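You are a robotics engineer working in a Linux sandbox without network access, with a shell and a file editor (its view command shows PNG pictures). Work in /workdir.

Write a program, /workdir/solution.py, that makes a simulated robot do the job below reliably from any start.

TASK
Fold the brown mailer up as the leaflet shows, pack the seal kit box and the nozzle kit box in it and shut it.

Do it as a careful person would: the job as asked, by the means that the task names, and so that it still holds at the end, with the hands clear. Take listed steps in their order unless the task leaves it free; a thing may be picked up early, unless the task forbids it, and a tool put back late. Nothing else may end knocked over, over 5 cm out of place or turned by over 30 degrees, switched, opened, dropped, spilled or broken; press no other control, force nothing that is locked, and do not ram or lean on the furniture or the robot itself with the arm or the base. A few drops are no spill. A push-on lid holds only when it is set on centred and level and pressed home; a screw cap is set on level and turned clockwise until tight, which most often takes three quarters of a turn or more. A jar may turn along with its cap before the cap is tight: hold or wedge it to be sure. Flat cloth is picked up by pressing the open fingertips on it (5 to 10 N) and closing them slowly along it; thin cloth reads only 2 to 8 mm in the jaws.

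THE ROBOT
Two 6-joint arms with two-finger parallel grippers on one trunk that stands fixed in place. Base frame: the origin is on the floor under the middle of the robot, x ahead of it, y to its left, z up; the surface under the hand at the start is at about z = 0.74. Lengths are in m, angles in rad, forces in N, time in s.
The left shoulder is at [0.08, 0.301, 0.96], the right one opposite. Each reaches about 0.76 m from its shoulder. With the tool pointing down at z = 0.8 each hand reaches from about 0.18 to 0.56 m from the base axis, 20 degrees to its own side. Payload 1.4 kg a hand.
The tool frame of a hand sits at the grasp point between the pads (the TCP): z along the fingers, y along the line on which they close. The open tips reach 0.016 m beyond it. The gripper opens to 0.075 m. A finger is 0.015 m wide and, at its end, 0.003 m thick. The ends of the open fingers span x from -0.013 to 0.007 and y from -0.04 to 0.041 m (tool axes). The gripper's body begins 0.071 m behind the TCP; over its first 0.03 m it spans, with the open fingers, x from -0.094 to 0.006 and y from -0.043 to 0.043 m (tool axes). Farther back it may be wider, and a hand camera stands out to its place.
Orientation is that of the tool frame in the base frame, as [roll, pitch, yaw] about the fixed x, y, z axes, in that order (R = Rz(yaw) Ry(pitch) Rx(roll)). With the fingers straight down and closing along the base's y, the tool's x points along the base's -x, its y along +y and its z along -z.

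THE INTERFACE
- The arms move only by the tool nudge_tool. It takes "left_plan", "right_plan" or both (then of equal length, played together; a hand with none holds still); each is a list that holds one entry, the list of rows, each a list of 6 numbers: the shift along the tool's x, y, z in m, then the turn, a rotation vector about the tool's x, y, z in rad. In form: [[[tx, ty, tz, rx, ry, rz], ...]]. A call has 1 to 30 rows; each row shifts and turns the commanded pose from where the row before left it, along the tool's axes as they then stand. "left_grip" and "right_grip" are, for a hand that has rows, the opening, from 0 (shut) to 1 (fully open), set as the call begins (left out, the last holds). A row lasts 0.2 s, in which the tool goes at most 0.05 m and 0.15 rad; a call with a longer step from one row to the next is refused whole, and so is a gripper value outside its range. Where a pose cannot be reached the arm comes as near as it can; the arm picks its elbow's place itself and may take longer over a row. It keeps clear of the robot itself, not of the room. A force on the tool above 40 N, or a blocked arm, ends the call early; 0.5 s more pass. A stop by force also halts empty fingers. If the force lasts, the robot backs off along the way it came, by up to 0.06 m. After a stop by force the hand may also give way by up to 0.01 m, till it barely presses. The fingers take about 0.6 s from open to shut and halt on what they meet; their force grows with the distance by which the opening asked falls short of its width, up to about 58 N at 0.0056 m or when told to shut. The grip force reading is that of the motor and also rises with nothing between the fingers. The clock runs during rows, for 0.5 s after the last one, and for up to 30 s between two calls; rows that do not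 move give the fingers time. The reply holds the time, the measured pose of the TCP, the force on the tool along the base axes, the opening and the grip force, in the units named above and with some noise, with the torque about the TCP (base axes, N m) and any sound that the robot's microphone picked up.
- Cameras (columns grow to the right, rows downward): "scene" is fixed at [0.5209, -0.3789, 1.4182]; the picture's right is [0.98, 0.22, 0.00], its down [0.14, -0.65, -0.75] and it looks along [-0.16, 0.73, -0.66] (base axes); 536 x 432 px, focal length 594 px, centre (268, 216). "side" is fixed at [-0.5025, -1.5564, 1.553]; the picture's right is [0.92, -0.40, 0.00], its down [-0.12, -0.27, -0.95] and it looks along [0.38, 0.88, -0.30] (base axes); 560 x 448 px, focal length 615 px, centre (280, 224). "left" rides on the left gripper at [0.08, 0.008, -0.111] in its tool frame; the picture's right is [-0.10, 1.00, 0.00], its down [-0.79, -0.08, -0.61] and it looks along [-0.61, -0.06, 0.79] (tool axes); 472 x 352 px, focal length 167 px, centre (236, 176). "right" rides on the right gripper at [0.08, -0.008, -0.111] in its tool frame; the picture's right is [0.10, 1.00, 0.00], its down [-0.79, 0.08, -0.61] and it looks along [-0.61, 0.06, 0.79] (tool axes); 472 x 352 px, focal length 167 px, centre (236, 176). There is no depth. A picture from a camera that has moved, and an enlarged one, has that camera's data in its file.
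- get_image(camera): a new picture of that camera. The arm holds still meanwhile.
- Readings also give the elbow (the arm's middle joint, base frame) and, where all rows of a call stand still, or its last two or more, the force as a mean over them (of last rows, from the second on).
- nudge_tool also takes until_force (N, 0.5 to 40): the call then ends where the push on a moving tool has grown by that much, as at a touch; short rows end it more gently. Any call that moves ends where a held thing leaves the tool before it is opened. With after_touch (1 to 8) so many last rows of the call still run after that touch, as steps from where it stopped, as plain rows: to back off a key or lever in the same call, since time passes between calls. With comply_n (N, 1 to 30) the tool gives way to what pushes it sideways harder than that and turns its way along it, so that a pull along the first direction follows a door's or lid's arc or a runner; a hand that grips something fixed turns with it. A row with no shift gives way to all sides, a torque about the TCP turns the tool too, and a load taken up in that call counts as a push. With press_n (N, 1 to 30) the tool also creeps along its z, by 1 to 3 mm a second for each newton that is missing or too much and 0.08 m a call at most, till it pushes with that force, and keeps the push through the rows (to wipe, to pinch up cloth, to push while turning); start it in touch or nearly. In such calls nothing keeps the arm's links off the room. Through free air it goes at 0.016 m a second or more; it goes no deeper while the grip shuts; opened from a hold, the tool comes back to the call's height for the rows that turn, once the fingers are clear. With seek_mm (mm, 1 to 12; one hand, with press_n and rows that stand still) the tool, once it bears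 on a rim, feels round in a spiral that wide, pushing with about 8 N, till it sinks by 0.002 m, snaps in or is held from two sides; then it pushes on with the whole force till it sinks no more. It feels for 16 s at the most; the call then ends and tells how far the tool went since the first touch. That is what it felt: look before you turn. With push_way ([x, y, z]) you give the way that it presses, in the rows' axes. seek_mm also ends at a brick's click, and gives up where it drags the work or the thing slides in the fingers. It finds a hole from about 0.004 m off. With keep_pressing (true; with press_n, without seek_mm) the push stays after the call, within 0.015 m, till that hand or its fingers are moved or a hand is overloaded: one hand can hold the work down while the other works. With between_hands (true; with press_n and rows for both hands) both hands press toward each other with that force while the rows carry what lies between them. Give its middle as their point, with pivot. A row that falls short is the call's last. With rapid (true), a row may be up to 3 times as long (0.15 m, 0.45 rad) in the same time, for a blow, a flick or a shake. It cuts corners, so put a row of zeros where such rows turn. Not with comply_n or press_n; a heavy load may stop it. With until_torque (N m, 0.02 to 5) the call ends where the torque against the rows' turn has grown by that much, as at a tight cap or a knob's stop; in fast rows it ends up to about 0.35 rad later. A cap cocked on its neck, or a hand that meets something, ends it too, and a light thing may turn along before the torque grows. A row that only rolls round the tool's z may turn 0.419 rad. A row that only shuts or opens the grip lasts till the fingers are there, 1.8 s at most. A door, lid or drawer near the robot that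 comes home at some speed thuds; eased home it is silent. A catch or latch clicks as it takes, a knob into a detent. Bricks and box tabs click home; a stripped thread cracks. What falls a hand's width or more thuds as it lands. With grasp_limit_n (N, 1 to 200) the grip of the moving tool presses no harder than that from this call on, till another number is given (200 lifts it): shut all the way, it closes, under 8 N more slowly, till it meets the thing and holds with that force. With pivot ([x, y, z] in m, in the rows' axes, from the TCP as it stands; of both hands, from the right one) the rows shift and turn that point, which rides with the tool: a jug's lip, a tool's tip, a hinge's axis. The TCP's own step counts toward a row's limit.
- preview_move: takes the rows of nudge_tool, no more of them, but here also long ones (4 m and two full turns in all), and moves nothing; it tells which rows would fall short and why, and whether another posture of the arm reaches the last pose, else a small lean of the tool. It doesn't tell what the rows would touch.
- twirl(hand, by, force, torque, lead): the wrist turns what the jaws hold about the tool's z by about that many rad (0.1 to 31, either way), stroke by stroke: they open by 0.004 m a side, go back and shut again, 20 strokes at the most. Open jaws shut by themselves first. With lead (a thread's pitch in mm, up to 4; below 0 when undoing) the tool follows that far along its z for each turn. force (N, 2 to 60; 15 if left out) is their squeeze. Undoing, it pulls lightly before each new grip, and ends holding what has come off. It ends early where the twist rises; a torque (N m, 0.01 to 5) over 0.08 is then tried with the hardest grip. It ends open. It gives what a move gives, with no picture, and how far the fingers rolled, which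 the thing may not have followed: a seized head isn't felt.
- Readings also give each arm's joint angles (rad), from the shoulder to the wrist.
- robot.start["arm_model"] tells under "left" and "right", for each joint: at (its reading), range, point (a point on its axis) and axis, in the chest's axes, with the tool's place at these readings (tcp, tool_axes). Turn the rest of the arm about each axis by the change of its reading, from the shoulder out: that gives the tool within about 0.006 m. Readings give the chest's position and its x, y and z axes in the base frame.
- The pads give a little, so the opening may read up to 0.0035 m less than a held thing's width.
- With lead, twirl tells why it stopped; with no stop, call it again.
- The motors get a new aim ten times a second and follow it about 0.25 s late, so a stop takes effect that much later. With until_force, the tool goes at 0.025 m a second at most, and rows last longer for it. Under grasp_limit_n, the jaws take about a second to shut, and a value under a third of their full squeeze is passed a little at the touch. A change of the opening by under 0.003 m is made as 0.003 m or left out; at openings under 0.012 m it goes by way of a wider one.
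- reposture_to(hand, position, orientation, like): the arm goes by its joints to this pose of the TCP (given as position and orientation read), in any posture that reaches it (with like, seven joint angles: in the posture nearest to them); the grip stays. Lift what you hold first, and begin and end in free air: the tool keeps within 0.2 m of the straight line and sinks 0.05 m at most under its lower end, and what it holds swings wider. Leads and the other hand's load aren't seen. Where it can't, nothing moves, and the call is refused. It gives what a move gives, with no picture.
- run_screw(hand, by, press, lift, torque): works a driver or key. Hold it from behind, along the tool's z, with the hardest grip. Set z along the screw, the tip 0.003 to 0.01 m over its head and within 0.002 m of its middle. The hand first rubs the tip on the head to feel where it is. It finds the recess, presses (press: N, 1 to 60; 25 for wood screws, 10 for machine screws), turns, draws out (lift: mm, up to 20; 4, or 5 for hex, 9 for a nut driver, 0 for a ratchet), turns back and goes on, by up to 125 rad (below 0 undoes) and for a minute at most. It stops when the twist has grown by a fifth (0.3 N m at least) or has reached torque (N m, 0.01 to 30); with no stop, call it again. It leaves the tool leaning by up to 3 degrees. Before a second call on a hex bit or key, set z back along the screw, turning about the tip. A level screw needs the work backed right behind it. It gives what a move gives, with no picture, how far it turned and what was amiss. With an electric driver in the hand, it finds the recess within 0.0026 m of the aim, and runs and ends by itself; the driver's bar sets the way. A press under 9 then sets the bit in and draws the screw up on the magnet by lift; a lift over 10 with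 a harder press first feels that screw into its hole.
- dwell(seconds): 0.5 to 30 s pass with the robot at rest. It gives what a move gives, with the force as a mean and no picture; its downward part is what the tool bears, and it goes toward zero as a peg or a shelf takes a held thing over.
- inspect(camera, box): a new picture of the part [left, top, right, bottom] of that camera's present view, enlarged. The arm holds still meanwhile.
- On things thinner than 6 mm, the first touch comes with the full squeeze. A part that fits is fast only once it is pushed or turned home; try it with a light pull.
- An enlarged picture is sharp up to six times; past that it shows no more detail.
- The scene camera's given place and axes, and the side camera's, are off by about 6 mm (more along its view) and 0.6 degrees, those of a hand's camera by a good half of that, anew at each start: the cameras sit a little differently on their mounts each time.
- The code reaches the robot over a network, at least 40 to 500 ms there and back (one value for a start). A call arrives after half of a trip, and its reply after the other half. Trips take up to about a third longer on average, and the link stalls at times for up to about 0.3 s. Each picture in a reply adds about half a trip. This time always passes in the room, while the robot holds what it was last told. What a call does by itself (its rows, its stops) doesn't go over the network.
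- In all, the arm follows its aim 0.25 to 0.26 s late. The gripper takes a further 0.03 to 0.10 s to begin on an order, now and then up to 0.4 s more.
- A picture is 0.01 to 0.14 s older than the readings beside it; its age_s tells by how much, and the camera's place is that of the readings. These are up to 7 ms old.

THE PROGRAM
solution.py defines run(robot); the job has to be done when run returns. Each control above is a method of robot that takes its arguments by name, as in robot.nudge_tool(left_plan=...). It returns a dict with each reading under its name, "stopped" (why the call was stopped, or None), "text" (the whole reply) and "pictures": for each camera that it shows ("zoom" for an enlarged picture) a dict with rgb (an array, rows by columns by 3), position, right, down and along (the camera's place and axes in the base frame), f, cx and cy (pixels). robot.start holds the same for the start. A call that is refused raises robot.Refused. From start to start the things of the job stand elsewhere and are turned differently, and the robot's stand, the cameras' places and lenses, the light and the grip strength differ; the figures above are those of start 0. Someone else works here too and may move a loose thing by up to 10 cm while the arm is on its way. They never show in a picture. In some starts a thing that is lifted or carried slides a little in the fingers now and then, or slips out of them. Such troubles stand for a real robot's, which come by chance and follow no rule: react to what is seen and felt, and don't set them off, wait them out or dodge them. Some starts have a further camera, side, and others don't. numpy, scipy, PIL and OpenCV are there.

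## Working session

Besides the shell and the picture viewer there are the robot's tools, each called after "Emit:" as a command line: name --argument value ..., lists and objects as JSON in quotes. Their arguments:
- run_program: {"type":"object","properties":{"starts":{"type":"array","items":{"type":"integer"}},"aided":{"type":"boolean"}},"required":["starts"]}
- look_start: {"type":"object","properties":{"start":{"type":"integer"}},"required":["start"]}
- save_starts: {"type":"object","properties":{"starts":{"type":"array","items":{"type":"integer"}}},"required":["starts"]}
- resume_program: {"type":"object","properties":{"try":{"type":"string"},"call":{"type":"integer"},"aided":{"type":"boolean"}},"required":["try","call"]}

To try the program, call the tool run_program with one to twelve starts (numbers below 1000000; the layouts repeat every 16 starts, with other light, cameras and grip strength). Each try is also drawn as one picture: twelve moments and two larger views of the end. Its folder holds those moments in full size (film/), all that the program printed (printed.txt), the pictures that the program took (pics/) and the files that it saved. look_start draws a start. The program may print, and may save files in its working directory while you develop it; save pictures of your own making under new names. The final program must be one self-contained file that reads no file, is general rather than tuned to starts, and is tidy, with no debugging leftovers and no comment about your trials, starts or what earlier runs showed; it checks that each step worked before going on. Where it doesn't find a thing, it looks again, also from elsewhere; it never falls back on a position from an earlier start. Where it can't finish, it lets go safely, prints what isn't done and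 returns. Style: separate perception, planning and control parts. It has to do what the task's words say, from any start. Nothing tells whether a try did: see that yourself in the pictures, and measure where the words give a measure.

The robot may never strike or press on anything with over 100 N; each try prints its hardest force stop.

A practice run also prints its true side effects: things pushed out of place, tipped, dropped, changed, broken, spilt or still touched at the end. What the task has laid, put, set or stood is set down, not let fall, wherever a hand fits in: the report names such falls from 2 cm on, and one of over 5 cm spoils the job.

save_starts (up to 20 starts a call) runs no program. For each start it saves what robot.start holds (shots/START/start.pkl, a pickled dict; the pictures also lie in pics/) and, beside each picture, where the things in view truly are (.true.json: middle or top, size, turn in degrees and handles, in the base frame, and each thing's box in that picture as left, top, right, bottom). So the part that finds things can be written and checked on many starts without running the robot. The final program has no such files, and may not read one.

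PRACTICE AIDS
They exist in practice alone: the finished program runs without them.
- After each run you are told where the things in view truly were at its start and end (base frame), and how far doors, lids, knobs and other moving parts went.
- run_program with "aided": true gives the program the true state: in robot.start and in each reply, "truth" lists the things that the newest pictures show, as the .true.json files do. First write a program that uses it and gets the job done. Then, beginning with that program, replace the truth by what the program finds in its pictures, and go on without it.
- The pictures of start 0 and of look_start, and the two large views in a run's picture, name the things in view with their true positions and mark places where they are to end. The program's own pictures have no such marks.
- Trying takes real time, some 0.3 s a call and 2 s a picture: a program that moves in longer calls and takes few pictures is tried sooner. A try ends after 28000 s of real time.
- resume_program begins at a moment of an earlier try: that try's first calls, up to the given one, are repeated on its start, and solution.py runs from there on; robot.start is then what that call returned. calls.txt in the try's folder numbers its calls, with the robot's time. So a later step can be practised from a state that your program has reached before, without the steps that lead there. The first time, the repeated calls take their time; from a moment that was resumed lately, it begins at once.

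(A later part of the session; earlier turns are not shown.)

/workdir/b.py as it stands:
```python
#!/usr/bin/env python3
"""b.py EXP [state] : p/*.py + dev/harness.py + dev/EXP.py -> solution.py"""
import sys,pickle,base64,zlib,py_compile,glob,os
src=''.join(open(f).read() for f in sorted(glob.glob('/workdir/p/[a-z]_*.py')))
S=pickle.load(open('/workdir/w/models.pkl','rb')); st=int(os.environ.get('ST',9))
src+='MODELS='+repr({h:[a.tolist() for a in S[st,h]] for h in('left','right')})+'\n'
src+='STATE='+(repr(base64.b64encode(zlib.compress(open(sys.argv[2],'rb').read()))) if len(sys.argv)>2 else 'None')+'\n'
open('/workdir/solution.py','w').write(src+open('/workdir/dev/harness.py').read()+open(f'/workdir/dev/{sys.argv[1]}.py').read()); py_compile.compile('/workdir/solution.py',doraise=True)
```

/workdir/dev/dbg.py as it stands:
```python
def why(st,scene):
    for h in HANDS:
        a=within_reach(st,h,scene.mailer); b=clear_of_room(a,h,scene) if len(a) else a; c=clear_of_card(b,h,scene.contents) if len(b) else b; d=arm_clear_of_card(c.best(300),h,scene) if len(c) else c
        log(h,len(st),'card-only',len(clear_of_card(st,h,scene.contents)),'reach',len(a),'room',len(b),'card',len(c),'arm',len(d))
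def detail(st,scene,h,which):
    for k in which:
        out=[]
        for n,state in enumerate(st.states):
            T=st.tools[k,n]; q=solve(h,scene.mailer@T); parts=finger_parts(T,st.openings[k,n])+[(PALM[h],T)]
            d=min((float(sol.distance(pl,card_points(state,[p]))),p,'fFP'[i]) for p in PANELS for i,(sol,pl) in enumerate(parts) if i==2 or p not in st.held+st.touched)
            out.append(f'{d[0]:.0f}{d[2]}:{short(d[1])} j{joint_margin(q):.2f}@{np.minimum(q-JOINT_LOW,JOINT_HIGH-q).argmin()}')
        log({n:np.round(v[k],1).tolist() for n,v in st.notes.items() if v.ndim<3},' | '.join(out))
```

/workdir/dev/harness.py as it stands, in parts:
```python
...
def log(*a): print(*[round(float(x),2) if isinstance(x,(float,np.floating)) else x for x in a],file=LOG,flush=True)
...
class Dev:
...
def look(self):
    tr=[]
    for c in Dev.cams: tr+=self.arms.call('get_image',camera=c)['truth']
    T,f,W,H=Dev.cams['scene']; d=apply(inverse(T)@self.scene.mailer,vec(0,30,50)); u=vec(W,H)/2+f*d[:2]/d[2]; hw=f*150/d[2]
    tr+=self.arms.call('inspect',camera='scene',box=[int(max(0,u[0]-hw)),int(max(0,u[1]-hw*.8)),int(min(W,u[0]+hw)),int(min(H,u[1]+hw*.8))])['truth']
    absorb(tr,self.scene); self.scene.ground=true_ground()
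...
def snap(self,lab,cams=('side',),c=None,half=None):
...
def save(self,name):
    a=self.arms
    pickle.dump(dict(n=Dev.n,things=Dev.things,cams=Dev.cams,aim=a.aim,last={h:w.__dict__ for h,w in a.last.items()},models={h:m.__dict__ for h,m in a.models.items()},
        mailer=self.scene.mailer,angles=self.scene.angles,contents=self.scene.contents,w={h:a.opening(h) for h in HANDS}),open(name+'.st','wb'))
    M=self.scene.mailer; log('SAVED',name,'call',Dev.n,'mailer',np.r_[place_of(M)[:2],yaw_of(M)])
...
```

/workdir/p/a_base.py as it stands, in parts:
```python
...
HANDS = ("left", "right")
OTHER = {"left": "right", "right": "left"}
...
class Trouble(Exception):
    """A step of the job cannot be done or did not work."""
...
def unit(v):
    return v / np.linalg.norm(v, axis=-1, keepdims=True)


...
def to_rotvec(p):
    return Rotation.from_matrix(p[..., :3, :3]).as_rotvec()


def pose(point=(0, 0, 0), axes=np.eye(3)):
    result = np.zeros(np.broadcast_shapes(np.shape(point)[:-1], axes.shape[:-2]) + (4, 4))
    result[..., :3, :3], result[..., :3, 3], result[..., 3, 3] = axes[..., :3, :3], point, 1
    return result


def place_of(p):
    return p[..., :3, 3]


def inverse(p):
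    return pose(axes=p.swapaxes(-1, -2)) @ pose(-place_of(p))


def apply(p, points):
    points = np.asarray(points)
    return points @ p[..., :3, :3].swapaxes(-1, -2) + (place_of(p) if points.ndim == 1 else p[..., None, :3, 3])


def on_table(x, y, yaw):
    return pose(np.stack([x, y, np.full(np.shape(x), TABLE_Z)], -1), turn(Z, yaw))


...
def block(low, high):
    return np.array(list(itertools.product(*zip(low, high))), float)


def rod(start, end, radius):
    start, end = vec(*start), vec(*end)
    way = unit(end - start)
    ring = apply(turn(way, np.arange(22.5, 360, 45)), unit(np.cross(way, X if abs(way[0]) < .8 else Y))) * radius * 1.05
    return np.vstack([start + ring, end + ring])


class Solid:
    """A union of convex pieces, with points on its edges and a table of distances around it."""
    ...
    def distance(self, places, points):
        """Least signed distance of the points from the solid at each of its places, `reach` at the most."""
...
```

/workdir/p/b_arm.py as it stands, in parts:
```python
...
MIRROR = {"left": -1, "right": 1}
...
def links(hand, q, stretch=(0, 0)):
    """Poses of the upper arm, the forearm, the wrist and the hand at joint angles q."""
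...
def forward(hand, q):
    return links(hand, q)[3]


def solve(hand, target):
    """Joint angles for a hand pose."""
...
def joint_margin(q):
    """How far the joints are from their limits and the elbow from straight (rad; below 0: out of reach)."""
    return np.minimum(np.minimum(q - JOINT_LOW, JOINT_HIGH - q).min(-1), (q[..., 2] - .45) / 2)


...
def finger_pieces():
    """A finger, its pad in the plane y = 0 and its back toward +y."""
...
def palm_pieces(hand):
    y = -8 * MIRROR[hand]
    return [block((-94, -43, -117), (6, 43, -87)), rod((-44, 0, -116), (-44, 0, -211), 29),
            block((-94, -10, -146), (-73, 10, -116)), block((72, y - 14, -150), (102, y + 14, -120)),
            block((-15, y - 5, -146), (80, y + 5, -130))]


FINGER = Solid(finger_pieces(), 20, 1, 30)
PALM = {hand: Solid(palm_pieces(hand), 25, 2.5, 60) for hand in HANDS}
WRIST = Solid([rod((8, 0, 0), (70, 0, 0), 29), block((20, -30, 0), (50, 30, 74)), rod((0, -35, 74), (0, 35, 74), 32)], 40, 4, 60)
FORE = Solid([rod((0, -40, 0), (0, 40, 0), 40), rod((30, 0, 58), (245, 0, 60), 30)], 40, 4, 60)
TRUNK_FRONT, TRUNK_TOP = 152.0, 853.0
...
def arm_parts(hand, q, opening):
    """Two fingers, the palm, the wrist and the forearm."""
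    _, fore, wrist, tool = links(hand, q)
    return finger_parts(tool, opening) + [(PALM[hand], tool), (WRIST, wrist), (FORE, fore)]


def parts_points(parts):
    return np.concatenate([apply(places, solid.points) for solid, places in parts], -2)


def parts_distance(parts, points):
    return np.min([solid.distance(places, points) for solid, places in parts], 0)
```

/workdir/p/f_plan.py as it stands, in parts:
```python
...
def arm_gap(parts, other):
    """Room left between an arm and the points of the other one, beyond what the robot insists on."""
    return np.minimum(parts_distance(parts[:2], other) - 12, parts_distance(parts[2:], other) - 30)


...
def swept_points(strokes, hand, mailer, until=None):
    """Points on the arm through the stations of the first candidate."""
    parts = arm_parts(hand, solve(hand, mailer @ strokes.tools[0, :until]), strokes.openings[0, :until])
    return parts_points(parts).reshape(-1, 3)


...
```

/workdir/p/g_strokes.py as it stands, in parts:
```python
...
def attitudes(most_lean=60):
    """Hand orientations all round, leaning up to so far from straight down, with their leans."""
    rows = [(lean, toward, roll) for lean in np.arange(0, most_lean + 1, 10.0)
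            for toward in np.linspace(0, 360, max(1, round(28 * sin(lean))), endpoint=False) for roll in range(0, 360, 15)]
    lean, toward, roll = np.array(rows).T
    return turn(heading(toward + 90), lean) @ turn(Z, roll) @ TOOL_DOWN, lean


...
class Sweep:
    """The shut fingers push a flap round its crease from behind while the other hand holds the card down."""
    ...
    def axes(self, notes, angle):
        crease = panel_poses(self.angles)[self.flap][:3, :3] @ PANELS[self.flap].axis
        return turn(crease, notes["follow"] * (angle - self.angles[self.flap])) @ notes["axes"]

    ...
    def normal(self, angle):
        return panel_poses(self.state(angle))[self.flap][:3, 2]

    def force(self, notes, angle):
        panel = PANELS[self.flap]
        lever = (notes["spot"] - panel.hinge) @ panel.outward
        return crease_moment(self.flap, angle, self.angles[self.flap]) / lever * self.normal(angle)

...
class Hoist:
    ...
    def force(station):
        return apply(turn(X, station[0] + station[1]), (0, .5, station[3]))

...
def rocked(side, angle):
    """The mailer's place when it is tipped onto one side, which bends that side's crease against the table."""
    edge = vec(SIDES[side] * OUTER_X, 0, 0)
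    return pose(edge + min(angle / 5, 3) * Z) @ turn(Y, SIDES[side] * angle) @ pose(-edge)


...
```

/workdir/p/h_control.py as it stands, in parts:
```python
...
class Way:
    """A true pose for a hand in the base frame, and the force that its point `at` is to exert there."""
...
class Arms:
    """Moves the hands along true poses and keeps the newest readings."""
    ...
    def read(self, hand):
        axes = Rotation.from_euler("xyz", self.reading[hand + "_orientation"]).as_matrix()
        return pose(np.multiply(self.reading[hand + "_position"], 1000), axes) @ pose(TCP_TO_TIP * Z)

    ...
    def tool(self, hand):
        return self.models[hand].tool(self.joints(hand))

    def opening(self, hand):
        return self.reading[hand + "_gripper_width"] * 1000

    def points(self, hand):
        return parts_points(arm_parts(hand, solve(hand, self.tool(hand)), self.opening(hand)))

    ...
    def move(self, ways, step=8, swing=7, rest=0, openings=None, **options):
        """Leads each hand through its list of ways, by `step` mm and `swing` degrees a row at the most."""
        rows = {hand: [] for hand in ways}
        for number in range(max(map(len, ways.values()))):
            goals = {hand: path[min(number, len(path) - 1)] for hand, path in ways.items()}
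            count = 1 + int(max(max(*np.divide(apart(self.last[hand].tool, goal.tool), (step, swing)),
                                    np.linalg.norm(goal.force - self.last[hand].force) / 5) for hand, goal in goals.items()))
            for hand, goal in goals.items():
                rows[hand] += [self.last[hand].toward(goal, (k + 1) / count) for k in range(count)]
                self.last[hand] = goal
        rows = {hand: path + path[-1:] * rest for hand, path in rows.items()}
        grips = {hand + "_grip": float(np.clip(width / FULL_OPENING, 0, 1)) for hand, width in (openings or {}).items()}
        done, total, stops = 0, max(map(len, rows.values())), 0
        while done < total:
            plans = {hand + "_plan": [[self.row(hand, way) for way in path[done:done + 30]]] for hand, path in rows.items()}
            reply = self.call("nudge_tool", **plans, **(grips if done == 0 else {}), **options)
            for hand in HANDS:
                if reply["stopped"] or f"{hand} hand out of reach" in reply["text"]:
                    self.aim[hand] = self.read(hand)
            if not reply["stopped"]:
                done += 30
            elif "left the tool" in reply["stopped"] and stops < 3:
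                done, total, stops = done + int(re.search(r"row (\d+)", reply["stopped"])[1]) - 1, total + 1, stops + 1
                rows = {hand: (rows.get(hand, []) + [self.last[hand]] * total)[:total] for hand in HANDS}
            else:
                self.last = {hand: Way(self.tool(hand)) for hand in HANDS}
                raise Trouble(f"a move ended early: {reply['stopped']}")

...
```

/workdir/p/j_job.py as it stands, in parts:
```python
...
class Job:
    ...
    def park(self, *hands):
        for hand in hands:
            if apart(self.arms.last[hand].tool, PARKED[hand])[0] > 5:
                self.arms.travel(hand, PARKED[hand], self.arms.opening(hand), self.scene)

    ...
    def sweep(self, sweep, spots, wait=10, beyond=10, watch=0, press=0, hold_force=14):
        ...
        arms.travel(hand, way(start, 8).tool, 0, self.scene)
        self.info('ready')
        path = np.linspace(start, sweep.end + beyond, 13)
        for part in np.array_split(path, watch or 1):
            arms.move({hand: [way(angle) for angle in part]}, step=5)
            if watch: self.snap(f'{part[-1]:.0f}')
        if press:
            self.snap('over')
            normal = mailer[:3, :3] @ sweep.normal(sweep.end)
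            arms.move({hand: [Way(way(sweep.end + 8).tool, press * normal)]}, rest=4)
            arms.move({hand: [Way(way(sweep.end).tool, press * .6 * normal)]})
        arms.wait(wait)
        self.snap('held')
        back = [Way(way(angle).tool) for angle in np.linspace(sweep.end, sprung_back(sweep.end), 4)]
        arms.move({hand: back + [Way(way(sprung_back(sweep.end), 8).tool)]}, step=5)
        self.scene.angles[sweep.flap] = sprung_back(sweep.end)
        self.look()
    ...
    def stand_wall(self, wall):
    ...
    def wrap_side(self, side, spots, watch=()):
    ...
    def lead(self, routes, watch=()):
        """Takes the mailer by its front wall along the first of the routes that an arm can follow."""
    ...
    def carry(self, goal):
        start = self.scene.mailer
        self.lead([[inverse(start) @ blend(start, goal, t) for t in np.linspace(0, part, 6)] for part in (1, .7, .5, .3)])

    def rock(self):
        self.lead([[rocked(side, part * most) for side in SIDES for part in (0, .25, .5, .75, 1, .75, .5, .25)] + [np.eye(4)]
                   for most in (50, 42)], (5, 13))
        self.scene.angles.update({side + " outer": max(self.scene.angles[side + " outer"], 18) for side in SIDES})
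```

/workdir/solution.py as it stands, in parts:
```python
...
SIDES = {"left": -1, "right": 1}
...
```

View /workdir/w/a.png

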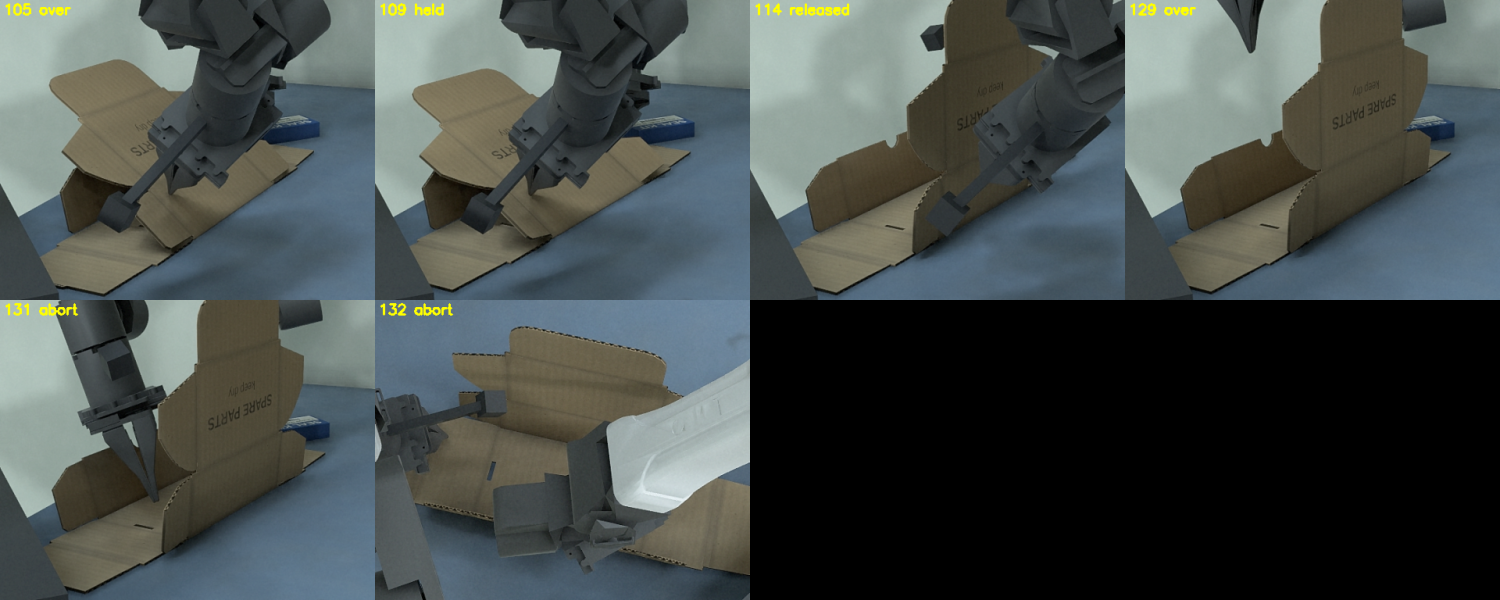

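```bash
cd /workdir && tail -n 8 runs/049_start9/calls.txt | cut -c1-250; cat dev/dbg.py > dev/d1.py; cat >> dev/d1.py <<'E'
def main(j):
    a=j.arms
    _m=Arms.move
    def mv(self,ways,**k):
        if 'right' in ways and len(ways['right'])>3 and self.last['left'].force[2]<-5:
            act=self.points('left'); qc=solve('left',self.aim['left']); com=parts_points(arm_parts('left',qc,0.))
            for w in ways['right']:
                P=arm_parts('right',solve('right',w.tool),0.)
                log(place_of(inverse(j.scene.mailer)@w.tool),[round(float(s.distance(p,act))) for s,p in P],[round(float(s.distance(p,com))) for s,p in P])
            raise Trouble('x')
        _m(self,ways,**k)
    Arms.move=mv
    a.models=a.models
    import copy
    w,y='front',-104
    a.reading=None or a.reading
    def pts(self,hand): return parts_points(arm_parts(hand,solve(hand,self.last[hand].tool),0.))
    Arms.points=pts
    j.sweep(Sweep(w,((60,y),(-60,y),(25,y),(-25,y)),148,dict(j.scene.angles)),[(s*x,yy,3,0) for s in(1,-1) for x in(130,140) for yy in(-32,-18,0,18,32)],beyond=0,press=16,hold_force=18)
E
./b.py d1 runs/049_start9/back.st && ./dry.py; grep '^\[' /tmp/log.txt | head -40
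```

```text
125 274.7 s nudge_tool
126 280.2 s nudge_tool
127 281.1 s nudge_tool
128 281.9 s nudge_tool
129 282.1 s inspect
130 283.7 s nudge_tool
131 283.8 s inspect
132 284.2 s inspect
   options left 286 [0.1] 85
   options right 300 [0.1] 296
sweep front right [  60. -104.] 0.0 z [-0.1  0.3 -0.9] x [0.7 0.7 0.2] [0.1] hold [-136.1   22.6    5.1] [0.9 0.5 0.3] [0.2]
ABORT x
took 9.72

[281.8 212.8 260. ] [26, 30, 60, 60, 60] [26, 30, 60, 60, 60]
[259.6 210.  259.9] [27, 30, 60, 60, 60] [27, 30, 60, 60, 60]
[237.  204.8 259.9] [26, 30, 60, 60, 60] [28, 30, 60, 60, 60]
[214.3 197.2 260.1] [25, 30, 60, 60, 60] [28, 30, 60, 60, 60]
[191.8 187.1 260.5] [26, 30, 60, 60, 60] [25, 30, 60, 60, 60]
[175.1 177.8 260.9] [27, 30, 60, 60, 60] [25, 30, 60, 60, 60]
[158.8 167.1 261.4] [27, 30, 60, 60, 60] [26, 30, 60, 60, 60]
[142.9 155.  262.1] [26, 30, 60, 60, 60] [26, 30, 60, 60, 60]
[127.7 141.5 262.8] [26, 30, 60, 60, 60] [27, 30, 60, 60, 60]
[113.1 126.7 263.7] [27, 30, 60, 60, 60] [27, 30, 60, 60, 60]
[ 99.2 110.5 264.6] [26, 30, 60, 60, 60] [28, 30, 60, 60, 60]
[ 86.3  93.  265.7] [26, 30, 60, 60, 60] [29, 30, 60, 60, 60]
[ 74.4  74.2 266.9] [27, 30, 60, 60, 60] [30, 30, 60, 60, 60]
[ 63.6  54.3 268.2] [27, 30, 60, 60, 60] [30, 30, 60, 60, 60]
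[ 54.1  33.3 269.7] [28, 30, 60, 60, 60] [30, 30, 60, 60, 60]
[ 47.9  17.8 256.5] [28, 30, 60, 60, 60] [30, 30, 60, 60, 60]
[ 44.7   6.7 238.2] [28, 30, 60, 60, 60] [29, 30, 60, 60, 60]
[ 42.7  -4.8 219.9] [30, 30, 60, 60, 60] [30, 30, 60, 60, 60]
[ 41.9 -16.3 201.6] [30, 30, 60, 60, 60] [30, 30, 60, 60, 60]
[ 42.4 -27.8 183.3] [30, 30, 60, 60, 60] [30, 30, 60, 60, 60]
[ 44.  -39.1 165.2] [30, 30, 60, 55, 60] [30, 30, 60, 51, 60]
[ 46.7 -50.2 147.3] [30, 30, 60, 51, 60] [30, 30, 60, 43, 60]
[ 50.6 -60.9 129.6] [30, 30, 60, 43, 60] [30, 30, 60, 43, 60]
[ 55.4 -71.2 112.1] [30, 30, 60, 39, 60] [30, 30, 60, 35, 60]
[ 61.2 -80.9  94.9] [30, 30, 60, 44, 60] [30, 30, 60, 31, 60]
[ 67.8 -90.   78.1] [30, 26, 60, 43, 60] [30, 28, 60, 43, 60]
[ 69.6 -92.1  74. ] [30, 26, 60, 43, 60] [30, 27, 60, 43, 57]
[125] abort L [-121.1  -41.2  -62.5] err[ 14.9 -63.9 -67.6] F[0. 0. 0.] w0.0
```

```bash
cd /workdir && cat > w/probe_gen.py <<'E'
import glob,pickle
exec(''.join(open(f).read() for f in sorted(glob.glob('/workdir/p/[a-z]_*.py'))))
rng=np.random.default_rng(1); axes,lean=attitudes()
def rnd(h):
    while True:
        T=pose((rng.uniform(260,520),rng.uniform(-130,130)-MIRROR[h]*20,rng.uniform(745,900)),axes[rng.integers(len(axes))]); q=solve(h,T)
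        if joint_margin(q)>.15 and parts_points(arm_parts(h,q,0.))[:,0].min()>20 and ok(h,q): return T
def ok(h,q):
    p=parts_points(arm_parts(h,q,75.)); return np.maximum(p[...,0]-TRUNK_FRONT,p[...,2]-TRUNK_TOP).min()>30
out=[]
while len(out)<260:
    L,R=rnd('left'),rnd('right'); mover=HANDS[len(out)%2]; P={'left':L,'right':R}
    d=unit(rng.normal(size=3)*.6+(0,-MIRROR[mover],.3)); s=np.arange(0,330,5.)
    path=pose(s[:,None]*d)@P[mover]; q=solve(mover,path)
    oth=parts_points(arm_parts(OTHER[mover],solve(OTHER[mover],P[OTHER[mover]]),75.))
    pts=parts_points(arm_parts(mover,q,np.full(len(q),75.))); t=cKDTree(oth); g=np.array([t.query(p)[0].min() for p in pts])
    near=np.flatnonzero(g<14)
    if not len(near): continue
    k=near[-1]+24
    if k>=len(s) or g[k]<85 or joint_margin(q[near[-1]:k+1]).min()<.12 or not all(ok(mover,x) for x in q[near[-1]:k+1:6]): continue
    out.append((mover,path[k],P[OTHER[mover]],-d))
pickle.dump(out,open('/workdir/w/probes.pkl','wb'))
open('/workdir/dev/e9.py','w').write('PR='+repr([(m,a.round(4).tolist(),b.round(4).tolist(),d.round(4).tolist()) for m,a,b,d in out])+'''
def main(j):
    a=j.arms; j.park(*HANDS); tc=pose(-16*Z)
    for n,(m,A,B,d) in enumerate(PR):
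        A,B,d=map(np.array,(A,B,d)); plans={}
        for h,G in((m,A),(OTHER[m],B)):
            q0,q1=solve(h,a.aim[h]),solve(h,G)
            mid=[forward(h,q0+t*(q1-q0)) for t in(.33,.66,1)]
            path=[a.aim[h]]+(mid+mid[-1:]*0 if 1 else [])+[pose(d*5*k*(h==m))@G for k in range(0,27)]
            plans[h+'_plan']=[[[*(place_of(c)/1000).tolist(),*to_rotvec(c).tolist()] for c in(inverse(x@tc)@y@tc for x,y in zip(path,path[1:]))]]
        try: t=a.robot.preview_move(**plans)['text']
        except Exception as e: t='EXC '+str(e)
        log(n,t.replace('\\n',' | ')[:700])
''')
E
time python3 w/probe_gen.py && ./b.py e9
```

```text
real	0m19.615s
user	0m18.740s
sys	0m0.069s
```

Emit:
run_program --starts '[9]' --aided true

```text
start 9: the program ran to its end; ended at 33 s after 262 calls; force stops 0; side effects: none; picture: runs/050_start9/film.png
truly, at the start (base frame, m): brown mailer middle [0.389, -0.088, 0.741], turned -99.0 degrees; seal kit box middle [0.572, 0.161, 0.75], turned -174.0 degrees; brown mailer inside top [0.393, -0.089, 0.743], turned -99.0 degrees; nozzle kit box middle [0.255, -0.316, 0.75], turned -52.0 degrees; brown mailer right wall top middle [0.365, -0.241, 0.741], turned to -0.0 degrees (shut 90.0, open 0.0); brown mailer right inner wall middle [0.36, -0.275, 0.741], turned to -0.0 degrees (shut 90.0, open 0.0); brown mailer right front ear middle [0.292, -0.182, 0.741], turned to -0.0 degrees (shut 90.0, open 0.0); brown mailer right outer wall middle [0.371, -0.207, 0.741], turned to -0.0 degrees (shut 90.0, open 0.0); brown mailer right back ear middle [0.453, -0.207, 0.741], turned to 0.0 degrees (shut 90.0, open 0.0); brown mailer front wall middle [0.308, -0.075, 0.741], turned to 0.0 degrees (shut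 90.0, open 0.0); inlet valve middle [0.182, -0.37, 0.753], turned -135.0 degrees; inlet valve middle [0.224, -0.412, 0.753], turned -110.0 degrees; brown mailer back wall middle [0.471, -0.101, 0.741], turned to -0.0 degrees (shut 90.0, open 0.0); inlet valve middle [0.267, -0.455, 0.753], turned -85.0 degrees; brown mailer right lid wing middle [0.536, -0.213, 0.741], turned to 0.0 degrees (shut 90.0, open 0.0); brown mailer left front ear middle [0.325, 0.031, 0.741], turned to -0.0 degrees (shut 90.0, open 0.0)
truly, at the end (base frame, m): brown mailer middle [0.389, -0.088, 0.741], turned -99.0 degrees; seal kit box middle [0.572, 0.161, 0.75], turned -174.0 degrees; brown mailer inside top [0.393, -0.089, 0.743], turned -99.0 degrees; nozzle kit box middle [0.255, -0.316, 0.75], turned -52.0 degrees; inlet valve middle [0.224, -0.412, 0.753], turned -110.0 degrees; inlet valve middle [0.267, -0.455, 0.753], turned -85.0 degrees; inlet valve middle [0.182, -0.37, 0.753], turned -135.0 degrees; brown mailer right inner wall middle [0.36, -0.275, 0.741], turned to -0.0 degrees (shut 90.0, open 0.0); brown mailer right wall top middle [0.365, -0.241, 0.741], turned to -0.0 degrees (shut 90.0, open 0.0); brown mailer right front ear middle [0.292, -0.182, 0.741], turned to -0.0 degrees (shut 90.0, open 0.0); brown mailer right outer wall middle [0.371, -0.207, 0.741], turned to -0.0 degrees (shut 90.0, open 0.0); leaflet middle [0.34, -0.662, 0.873], turned -135.0 degrees; brown mailer right back ear middle [0.453, -0.207, 0.741], turned to 0.0 degrees (shut 90.0, open 0.0); brown mailer front wall middle [0.308, -0.075, 0.741], turned to 0.0 degrees (shut 90.0, open 0.0); brown mailer right lid wing middle [0.536, -0.213, 0.741], turned to 0.0 degrees (shut 90.0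, open 0.0); brown mailer left inner wall middle [0.419, 0.098, 0.741], turned to -0.0 degrees (shut 90.0, open 0.0)
truly, parts that move: brown mailer right wall top turns from 90 (shut) to 0 (open) degrees: -0 at the start, -0 to -0 on the way, -0 at the end; brown mailer right inner wall turns from 90 (shut) to 0 (open) degrees: -0 at the start, -0 to -0 on the way, -0 at the end; brown mailer right front ear turns from 90 (shut) to 0 (open) degrees: -0 at the start, -0 to -0 on the way, -0 at the end; brown mailer right outer wall turns from 90 (shut) to 0 (open) degrees: -0 at the start, -0 to -0 on the way, -0 at the end; brown mailer right back ear turns from 90 (shut) to 0 (open) degrees: 0 at the start, 0 to 0 on the way, 0 at the end; brown mailer front wall turns from 90 (shut) to 0 (open) degrees: 0 at the start, 0 to 0 on the way, 0 at the end; brown mailer back wall turns from 90 (shut) to 0 (open) degrees: -0 at the start, -0 to -0 on the way, -0 at the end; brown mailer right lid wing turns from 90 (shut) to 0 (open) degrees: 0 at the start, 0 to 0 on the way, 0 at the end
```

```bash
cd /workdir && head -5 runs/050_start9/log.txt | cut -c1-700; tail -1 runs/050_start9/log.txt
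```

```text
0 every row is in reach
1 every row is in reach
2 every row is in reach
3 right hand would fall short: row 24, 25, 26, 27, 28, 29, 30 (row 24: the arm would meet the other arm; short by 0.008 m and 0.0 rad; another posture of the arm reaches the last pose)
4 every row is in reach
took 55.41
```

```bash
cd /workdir && cat > w/probe_fit.py <<'E'
import glob,pickle,sys
exec(''.join(open(f).read() for f in sorted(glob.glob('/workdir/p/[a-z]_*.py'))))
PR=pickle.load(open('/workdir/w/probes.pkl','rb')); L=open(sys.argv[1]).read().split('\n')
def dense(corners,step=7):
    h=ConvexHull(corners); P=[]
    for s in h.simplices:
        a,b,c=corners[s]; n=int(max(np.linalg.norm(a-b),np.linalg.norm(a-c),np.linalg.norm(b-c))/step)+1
        P+=[a+(b-a)*i/n+(c-a)*k/n for i in range(n+1) for k in range(n+1-i)]
    P=np.array(P); return P[np.unique((P/4).round(),axis=0,return_index=True)[1]]
def pieces(h):
    p=palm_pieces(h)
    return {'fin':(3,np.vstack([dense(x)*(1,s,1)+(0,s*37.5,0) for x in finger_pieces() for s in(1,-1)])),'palm':(3,np.vstack([dense(p[0]),dense(p[2])])),'cyl':(3,dense(p[1])),'cam':(3,dense(p[3])),'stalk':(3,dense(p[4])),
     'wr':(2,np.vstack([dense(x) for x in[rod((8,0,0),(70,0,0),29),block((20,-30,0),(50,30,74)),rod((0,-35,74),(0,35,74),32)]])),'fore':(1,np.vstack([dense(x) for x in[rod((0,-40,0),(0,40,0),40),rod((30,0,58),(245,0,60),30)]]))}
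PC={h:pieces(h) for h in HANDS}
def dists(P):
    W={h:{n:apply(links(h,solve(h,P[h]))[k],p) for n,(k,p) in PC[h].items()} for h in HANDS}
    D={}
    for a,pa in W['left'].items():
        t=cKDTree(pa)
        for b,pb in W['right'].items():
            k=tuple(sorted((a,b))); D[k]=min(D.get(k,999),t.query(pb,distance_upper_bound=150)[0].min())
    return D
res=[]
for l in L:
    if not l[:1].isdigit(): continue
    n=int(l.split()[0]); m,A,B,d=PR[n]; r=re.search(r'\(row (\d+): the arm would meet the other arm; short by ([0-9.]+) m',l)
    if 'every row' in l: s=130; hit=False
    elif r and int(r[1])>4 and l.count('fall short')>=1: s=(int(r[1])-4)*5-min(float(r[2])*1000,5); hit=True
    else: print(l[:200]); continue
    D=dists({m:pose(d*s)@A,OTHER[m]:B}); res.append((n,m,hit,D))
pickle.dump(res,open('/workdir/w/probe_res.pkl','wb'))
for n,m,hit,D in res[:40]: print(n,m,hit,[(k,round(v)) for k,v in sorted(D.items(),key=lambda x:x[1])[:3]])
print(sum(r[2] for r in res),len(res))
E
python3 w/probe_fit.py runs/050_start9/log.txt | tail -50 | cut -c1-170
```

```text
107 right hand would fall short: row 11, 12, 13, 14, 15, 16, 17, 18, 19, 20, 21, 22, 23, 24, 25, 26, 27, 28, 29, 30 (row 11: the arm would meet the robot's body; short by
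154 left hand would fall short: row 5, 6, 7, 8, 9, 10, 11, 12, 13, 14, 15, 16, 17, 18, 19, 20, 21, 22, 23, 24, 25, 26, 27, 28, 29, 30 (row 5: the arm would meet the robot
0 left False [(('cam', 'wr'), 8), (('stalk', 'wr'), 30), (('cam', 'palm'), 45)]
1 right False [(('fin', 'fin'), 4), (('fin', 'palm'), 12), (('palm', 'palm'), 26)]
2 left False [(('fin', 'fin'), 1), (('fin', 'palm'), 2), (('palm', 'palm'), 13)]
3 right True [(('wr', 'wr'), 26), (('fin', 'palm'), 44), (('cyl', 'wr'), 45)]
4 left False [(('fin', 'fin'), 10), (('cam', 'fin'), 46), (('cam', 'palm'), 63)]
5 right False [(('fin', 'palm'), 3), (('fin', 'fin'), 20), (('palm', 'palm'), 22)]
6 left False [(('fin', 'fin'), 1), (('cam', 'wr'), 17), (('fin', 'palm'), 19)]
7 right False [(('cyl', 'fin'), 4), (('fin', 'wr'), 15), (('palm', 'wr'), 34)]
8 left False [(('cam', 'stalk'), 4), (('cam', 'palm'), 7), (('cam', 'cyl'), 9)]
9 right False [(('cam', 'fin'), 5), (('cam', 'palm'), 9), (('fin', 'stalk'), 15)]
10 left False [(('fin', 'fin'), 3), (('fin', 'palm'), 4), (('palm', 'palm'), 24)]
11 right False [(('fin', 'fin'), 2), (('fin', 'palm'), 17), (('fin', 'wr'), 40)]
12 left False [(('fin', 'fin'), 6), (('fin', 'palm'), 9), (('fin', 'wr'), 41)]
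13 right False [(('fin', 'palm'), 4), (('fin', 'fin'), 23), (('cyl', 'fin'), 38)]
14 left False [(('fin', 'fin'), 5), (('fin', 'palm'), 12), (('fin', 'wr'), 31)]
15 right True [(('fin', 'palm'), 12), (('fin', 'fin'), 24), (('fin', 'wr'), 25)]
16 left False [(('fin', 'fin'), 1), (('fin', 'palm'), 3), (('fin', 'wr'), 31)]
17 right False [(('cam', 'fin'), 3), (('fin', 'stalk'), 20), (('cam', 'palm'), 33)]
18 left True [(('fin', 'fore'), 26), (('cam', 'fin'), 36), (('fore', 'palm'), 36)]
19 right False [(('fin', 'fin'), 1), (('fin', 'palm'), 12), (('cyl', 'fin'), 44)]
20 left False [(('fin', 'fin'), 4), (('fin', 'palm'), 25), (('palm', 'palm'), 46)]
21 right False [(('fin', 'wr'), 6), (('fin', 'fore'), 25), (('cyl', 'fin'), 34)]
22 left True [(('wr', 'wr'), 23), (('cyl', 'wr'), 37), (('cyl', 'palm'), 50)]
23 right True [(('cyl', 'wr'), 19), (('wr', 'wr'), 34), (('fore', 'wr'), 48)]
24 left False [(('cam', 'wr'), 6), (('cam', 'palm'), 10), (('fin', 'fin'), 12)]
25 right True [(('cam', 'wr'), 24), (('stalk', 'wr'), 47), (('cam', 'cyl'), 65)]
26 left False [(('cam', 'wr'), 1), (('stalk', 'wr'), 19), (('cam', 'cyl'), 34)]
27 right True [(('fin', 'wr'), 20), (('fin', 'palm'), 27), (('cyl', 'wr'), 30)]
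28 left False [(('fin', 'fin'), 9), (('fin', 'palm'), 24), (('fin', 'wr'), 60)]
29 right True [(('wr', 'wr'), 33), (('fin', 'palm'), 61), (('palm', 'wr'), 63)]
30 left True [(('wr', 'wr'), 13), (('fore', 'wr'), 27), (('cyl', 'wr'), 30)]
31 right False [(('cam', 'fin'), 6), (('fin', 'stalk'), 25), (('cam', 'palm'), 27)]
32 left False [(('fin', 'fin'), 8), (('fin', 'palm'), 24), (('palm', 'palm'), 40)]
33 right False [(('fin', 'wr'), 3), (('fin', 'fin'), 9), (('fin', 'palm'), 11)]
34 left False [(('fin', 'fin'), 2), (('fin', 'palm'), 13), (('cyl', 'fin'), 50)]
35 right False [(('cyl', 'fin'), 3), (('fin', 'wr'), 11), (('cyl', 'palm'), 22)]
36 left False [(('fin', 'fin'), 6), (('fin', 'palm'), 37), (('cyl', 'fin'), 70)]
37 right False [(('fin', 'fin'), 2), (('fin', 'palm'), 8), (('palm', 'palm'), 23)]
38 left False [(('fin', 'wr'), 7), (('fin', 'fore'), 22), (('cyl', 'fin'), 64)]
39 right False [(('cam', 'fin'), 9), (('fin', 'stalk'), 20), (('fin', 'fore'), 51)]
77 258
```

```bash
cd /workdir && python3 - <<'E'
import pickle,collections
R=pickle.load(open('w/probe_res.pkl','rb')); S=collections.defaultdict(list); N=collections.defaultdict(list)
for n,m,hit,D in R:
    k,v=min(((k,v) for k,v in D.items() if 'wr' in k or 'fore' in k),key=lambda x:x[1])
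    (S if hit else N)[k].append(round(v))
for k in S: print('hit',k,sorted(S[k]))
for k in N: print('free',k,sorted(N[k])[:8])
E
```

```text
hit ('wr', 'wr') [5, 13, 15, 17, 18, 21, 21, 21, 21, 22, 23, 26, 27, 30, 31, 33, 34, 38]
hit ('fin', 'wr') [5, 6, 6, 6, 8, 8, 8, 9, 9, 9, 11, 13, 14, 14, 14, 15, 18, 19, 20, 21, 21, 24, 24, 25, 26, 26, 26, 26, 27, 29, 30]
hit ('fin', 'fore') [10, 26, 56]
hit ('cyl', 'wr') [15, 17, 18, 19, 21, 32]
hit ('cam', 'wr') [8, 11, 13, 15, 21, 22, 24]
hit ('palm', 'wr') [8, 9, 10, 10, 13, 16, 18, 19, 21, 24, 24]
hit ('fore', 'wr') [38]
free ('cam', 'wr') [1, 1, 1, 2, 3, 3, 4, 5]
free ('wr', 'wr') [2, 7, 31, 32, 41, 47, 51, 58]
free ('fin', 'wr') [3, 4, 4, 4, 5, 5, 6, 6]
free ('palm', 'wr') [1, 1, 8, 9, 10, 11, 15, 16]
free ('fin', 'fore') [51]
free ('fore', 'wr') [44]
free ('stalk', 'wr') [34]
free ('cyl', 'wr') [20, 24, 29, 38, 52]
```

```bash
cd /workdir
python3 - <<'E'
s=open('p/b_arm.py').read()
s=s.replace("FINGER = Solid(finger_pieces(), 20, 1, 30)","FINGER = Solid(finger_pieces(), 20, 1, 48)")
s=s.replace("32)], 40, 4, 60)","32)], 25, 4, 76)").replace("30)], 40, 4, 60)","30)], 25, 4, 76)")
s=s.replace('''def parts_distance(''','''def arm_points(parts):
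    """Points on the hand, and points on the wrist and forearm."""
    return parts_points(parts[:3]).reshape(-1, 3), parts_points(parts[3:]).reshape(-1, 3)


def parts_distance(''')
open('p/b_arm.py','w').write(s)
s=open('p/f_plan.py').read()
s=s.replace('''    return np.minimum(parts_distance(parts[:2], other) - 12, parts_distance(parts[2:], other) - 30)''','''    hand, arm = other
    return np.min([parts_distance(parts[:2], hand) - 12, parts_distance(parts[2:3], hand) - 22, parts_distance(parts[3:], hand) - 32,
                   parts_distance(parts[:3], arm) - 32, parts_distance(parts[3:], arm) - 50], 0)''')
s=s.replace("    return parts_points(parts).reshape(-1, 3)","    return arm_points(parts)")
open('p/f_plan.py','w').write(s)
s=open('p/h_control.py').read()
s=s.replace('''        return parts_points(arm_parts(hand, solve(hand, self.tool(hand)), self.opening(hand)))''','''        """Points on the hand where it is, and on the arm both there and where it is told to go."""
        here, told = (arm_points(arm_parts(hand, solve(hand, tool), self.opening(hand))) for tool in (self.tool(hand), self.aim[hand]))
        return here[0], np.vstack([here[1], told[1]])''')
s=s.replace('''            if not reply["stopped"]:
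                done += 30
''','''            short = max(map(float, re.findall(r"short by ([0-9.]+) m", reply["text"])), default=0)
            if not reply["stopped"] and short > .012:
                self.last = {hand: Way(self.tool(hand)) for hand in HANDS}
                raise Trouble("an arm could not follow its way")
            if not reply["stopped"]:
                done += 30
''')
open('p/h_control.py','w').write(s)
s=open('p/j_job.py').read()
s=s.replace("normal = mailer[:3, :3] @ sweep.normal(sweep.end)","normal = unit(mailer[:3, :3] @ sweep.normal(sweep.end) - 3 * Z)")
open('p/j_job.py','w').write(s)
E
cat > dev/e6.py <<'E'
def main(j):
    Dev.c,Dev.half=(0,0,60),190
    for w,y in(('front',-104),('back',104)):
        j.sweep(Sweep(w,((60,y),(-60,y),(25,y),(-25,y)),148,dict(j.scene.angles)),[(s*x,yy,3,0) for s in(1,-1) for x in(130,140) for yy in(-32,-18,0,18,32)],beyond=0,press=18,hold_force=18); j.look(); j.save(w)
    Dev.c,Dev.half=(0,0,60),150
    j.carry(on_table(400,-15,-92)); j.save('carried')
    for name in ('left back ear','right back ear','right front ear','left front ear'):
        s=SIDES[name.split()[0]]; y=-1 if 'front' in name else 1
        spots=[(-s*x,yy,3,x/200) for x in(35,55,70) for yy in (-20,-5,10)]
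        j.sweep(Sweep(name,((s*122,63*y),(s*122,70*y)),140,dict(j.scene.angles)),spots); j.look()
    j.park(*HANDS); j.save('ears')
    Dev.c,Dev.half=(0,0,70),220
    j.rock(); j.save('rocked')
    Dev.c,Dev.half=(-90,0,50),130
    j.stand_wall('back'); j.park(*HANDS); j.look(); j.save('stood')
    j.wrap_side('left',[(x,y,3,(x+20)/150) for x in(30,50) for y in(-38,-20,0,20)],('scene',)); j.park(*HANDS); j.snap('side',('side','scene')); j.save('left')
E
./b.py e6 runs/046_start9/back.st && time ./dry.py | grep -v options
```

```text
sweep front right [  60. -104.] 0.0 z [-0.3  0.4 -0.9] x [0.7 0.7 0.1] [0.1] hold [-135.     3.2    4. ] [0.9 0.5 0.2] [0.1]
SAVED front call 118 mailer [ 378.4  -29.  -139.7]
sweep back right [ 60. 104.] 0.2 z [-0.6 -0.6 -0.5] x [ 0.8 -0.4 -0.4] [0.8] hold [-124.   -17.     5.2] [0.8 0.5 0.3] [0.4]
SAVED back call 142 mailer [ 378.4  -29.  -139.7]
lead left {'x': -28.0, 'flip': -1.0, 'pitch': 0.0} [0.1]
SAVED carried call 159 mailer [400. -15. -92.]
sweep left back ear left [-122.   70.] 0.2 z [ 0.8  0.2 -0.5] x [ 0.1 -1.  -0.2] [1.9] hold [ 52.4 -17.7   3.5] [ 1.   0.  -0.1] [0.4]
sweep right back ear right [122.  63.] 0.2 z [-0.9  0.  -0.5] x [-0. -1. -0.] [1.5] hold [-29.1 -18.2   4. ] [-1.   0.  -0.1] [0.6]
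sweep right front ear right [122. -63.] 0.0 z [-0.5  0.  -0.9] x [-0.8 -0.3  0.5] [0.2] hold [-64.3  -2.9   5.1] [-1.   0.  -0.3] [0.9]
sweep left front ear left [-122.  -63.] 0.0 z [ 0.5 -0.  -0.9] x [ 0.8 -0.5  0.4] [0.4] hold [49.3 -2.9  5.1] [ 1.   0.  -0.3] [0.9]
SAVED ears call 246 mailer [400. -15. -92.]
ABORT no arm can lead the mailer that way
took 35.42

real	0m35.956s
user	0m29.944s
sys	0m4.419s
```

```bash
cd /workdir && python3 - <<'E'
s=open('p/j_job.py').read()
a=s.index('    def rock(self)')
s=s[:a]+'''    def rock(self, side):
        self.lead([[rocked(side, part * most) for part in (0, .25, .5, .75, 1, .75, .5, .25, 0)] for most in (56, 48, 42)], (5,))
        self.scene.angles[side + " outer"] = max(self.scene.angles[side + " outer"], 15)
'''
open('p/j_job.py','w').write(s)
E
sed -i "s/j.rock(); j.save/j.rock('left'); j.rock('right'); j.save/" dev/e6.py; ./b.py e6 runs/046_start9/back.st && time ./dry.py | grep -v options | tail -9
```

```text
lead left {'x': -28.0, 'flip': -1.0, 'pitch': 0.0} [0.1]
lead right {'x': 28.0, 'flip': 1.0, 'pitch': 0.0} [0.1]
SAVED rocked call 278 mailer [400. -15. -92.]
stand back left left {'x': -112.0, 'flip': -1.0, 'pitch': -50.0} [1.]
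SAVED stood call 296 mailer [400. -15. -92.]
wrap left left {'y': -12.0, 'flip': -1.0, 'pitch': -30.0} [1.1] hold [44.8 21.9  6.2] [ 0.9  0.1 -0.5] [-0.5  0.2 -0.9] [2.6]
SAVED left call 343 mailer [400. -15. -92.]
took 41.66

real	0m42.396s
user	0m36.461s
sys	0m4.424s
```

Emit:
resume_program --try "runs/046_start9" --call 93 --aided true

```text
start 9: the program ran to its end; ended at 709 s after 251 calls; force stops 0; side effects: none; picture: runs/051_start9/film.png
truly, at the start (base frame, m): brown mailer middle [0.389, -0.088, 0.741], turned -99.0 degrees; seal kit box middle [0.572, 0.161, 0.75], turned -174.0 degrees; brown mailer inside top [0.393, -0.089, 0.743], turned -99.0 degrees; nozzle kit box middle [0.255, -0.316, 0.75], turned -52.0 degrees; brown mailer right wall top middle [0.365, -0.241, 0.741], turned to -0.0 degrees (shut 90.0, open 0.0); brown mailer right inner wall middle [0.36, -0.275, 0.741], turned to -0.0 degrees (shut 90.0, open 0.0); brown mailer right front ear middle [0.292, -0.182, 0.741], turned to -0.0 degrees (shut 90.0, open 0.0); brown mailer right outer wall middle [0.371, -0.207, 0.741], turned to -0.0 degrees (shut 90.0, open 0.0); brown mailer right back ear middle [0.453, -0.207, 0.741], turned to 0.0 degrees (shut 90.0, open 0.0); brown mailer front wall middle [0.308, -0.075, 0.741], turned to 0.0 degrees (shut 90.0, open 0.0); inlet valve middle [0.182, -0.37, 0.753], turned -135.0 degrees; inlet valve middle [0.224, -0.412, 0.753], turned -110.0 degrees; brown mailer back wall middle [0.471, -0.101, 0.741], turned to -0.0 degrees (shut 90.0, open 0.0); inlet valve middle [0.267, -0.455, 0.753], turned -85.0 degrees; brown mailer right lid wing middle [0.536, -0.213, 0.741], turned to 0.0 degrees (shut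 90.0, open 0.0); brown mailer left front ear middle [0.325, 0.031, 0.741], turned to -0.0 degrees (shut 90.0, open 0.0)
truly, at the end (base frame, m): brown mailer middle [0.407, -0.027, 0.741], turned -91.0 degrees; seal kit box middle [0.574, 0.17, 0.75], turned 176.0 degrees; brown mailer inside top [0.411, -0.027, 0.743], turned -91.0 degrees; nozzle kit box middle [0.255, -0.316, 0.75], turned -52.0 degrees; inlet valve middle [0.224, -0.412, 0.753], turned -110.0 degrees; inlet valve middle [0.182, -0.37, 0.753], turned -135.0 degrees; inlet valve middle [0.267, -0.455, 0.753], turned -85.0 degrees; brown mailer right inner wall middle [0.403, -0.206, 0.783], turned to 0.1 degrees (shut 90.0, open 0.0); brown mailer right wall top middle [0.404, -0.176, 0.769], turned to 1.1 degrees (shut 90.0, open 0.0); brown mailer right lid wing middle [0.47, -0.128, 0.853], turned to 0.2 degrees (shut 90.0, open 0.0); leaflet middle [0.34, -0.662, 0.873], turned -135.0 degrees; brown mailer right front ear middle [0.371, -0.11, 0.775], turned to 92.1 degrees (shut 90.0, open 0.0); brown mailer right outer wall middle [0.404, -0.144, 0.754], turned to 24.0 degrees (shut 90.0, open 0.0); brown mailer left wall top middle [0.41, 0.1, 0.795], turned to 44.0 degrees (shut 90.0, open 0.0); brown mailer left inner wall middle [0.409, 0.072, 0.81], turned to 60.7 degrees (shut 90.0, open 0.0); brown mailer right back ear middle [0.439, -0.111, 0.775], turned to 92.9 degrees (shut 90.0, open 0.0)
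truly, parts that move: brown mailer right wall top turns from 90 (shut) to 0 (open) degrees: -0 at the start, -0 to 1.3 on the way, 1.1 at the end; brown mailer right inner wall turns from 90 (shut) to 0 (open) degrees: -0 at the start, -0 to 0.1 on the way, 0.1 at the end; brown mailer right front ear turns from 90 (shut) to 0 (open) degrees: -0 at the start, -25.2 to 155.5 on the way, 92.1 at the end; brown mailer right outer wall turns from 90 (shut) to 0 (open) degrees: -0 at the start, -0 to 55.2 on the way, 24 at the end; brown mailer right back ear turns from 90 (shut) to 0 (open) degrees: 0 at the start, -24.4 to 156.8 on the way, 92.9 at the end; brown mailer front wall turns from 90 (shut) to 0 (open) degrees: 0 at the start, 0 to 147.2 on the way, 81 at the end; brown mailer back wall turns from 90 (shut) to 0 (open) degrees: -0 at the start, -0 to 146.6 on the way, 81.4 at the end; brown mailer right lid wing turns from 90 (shut) to 0 (open) degrees: 0 at the start, 0 to 0.3 on the way, 0.2 at the end
```

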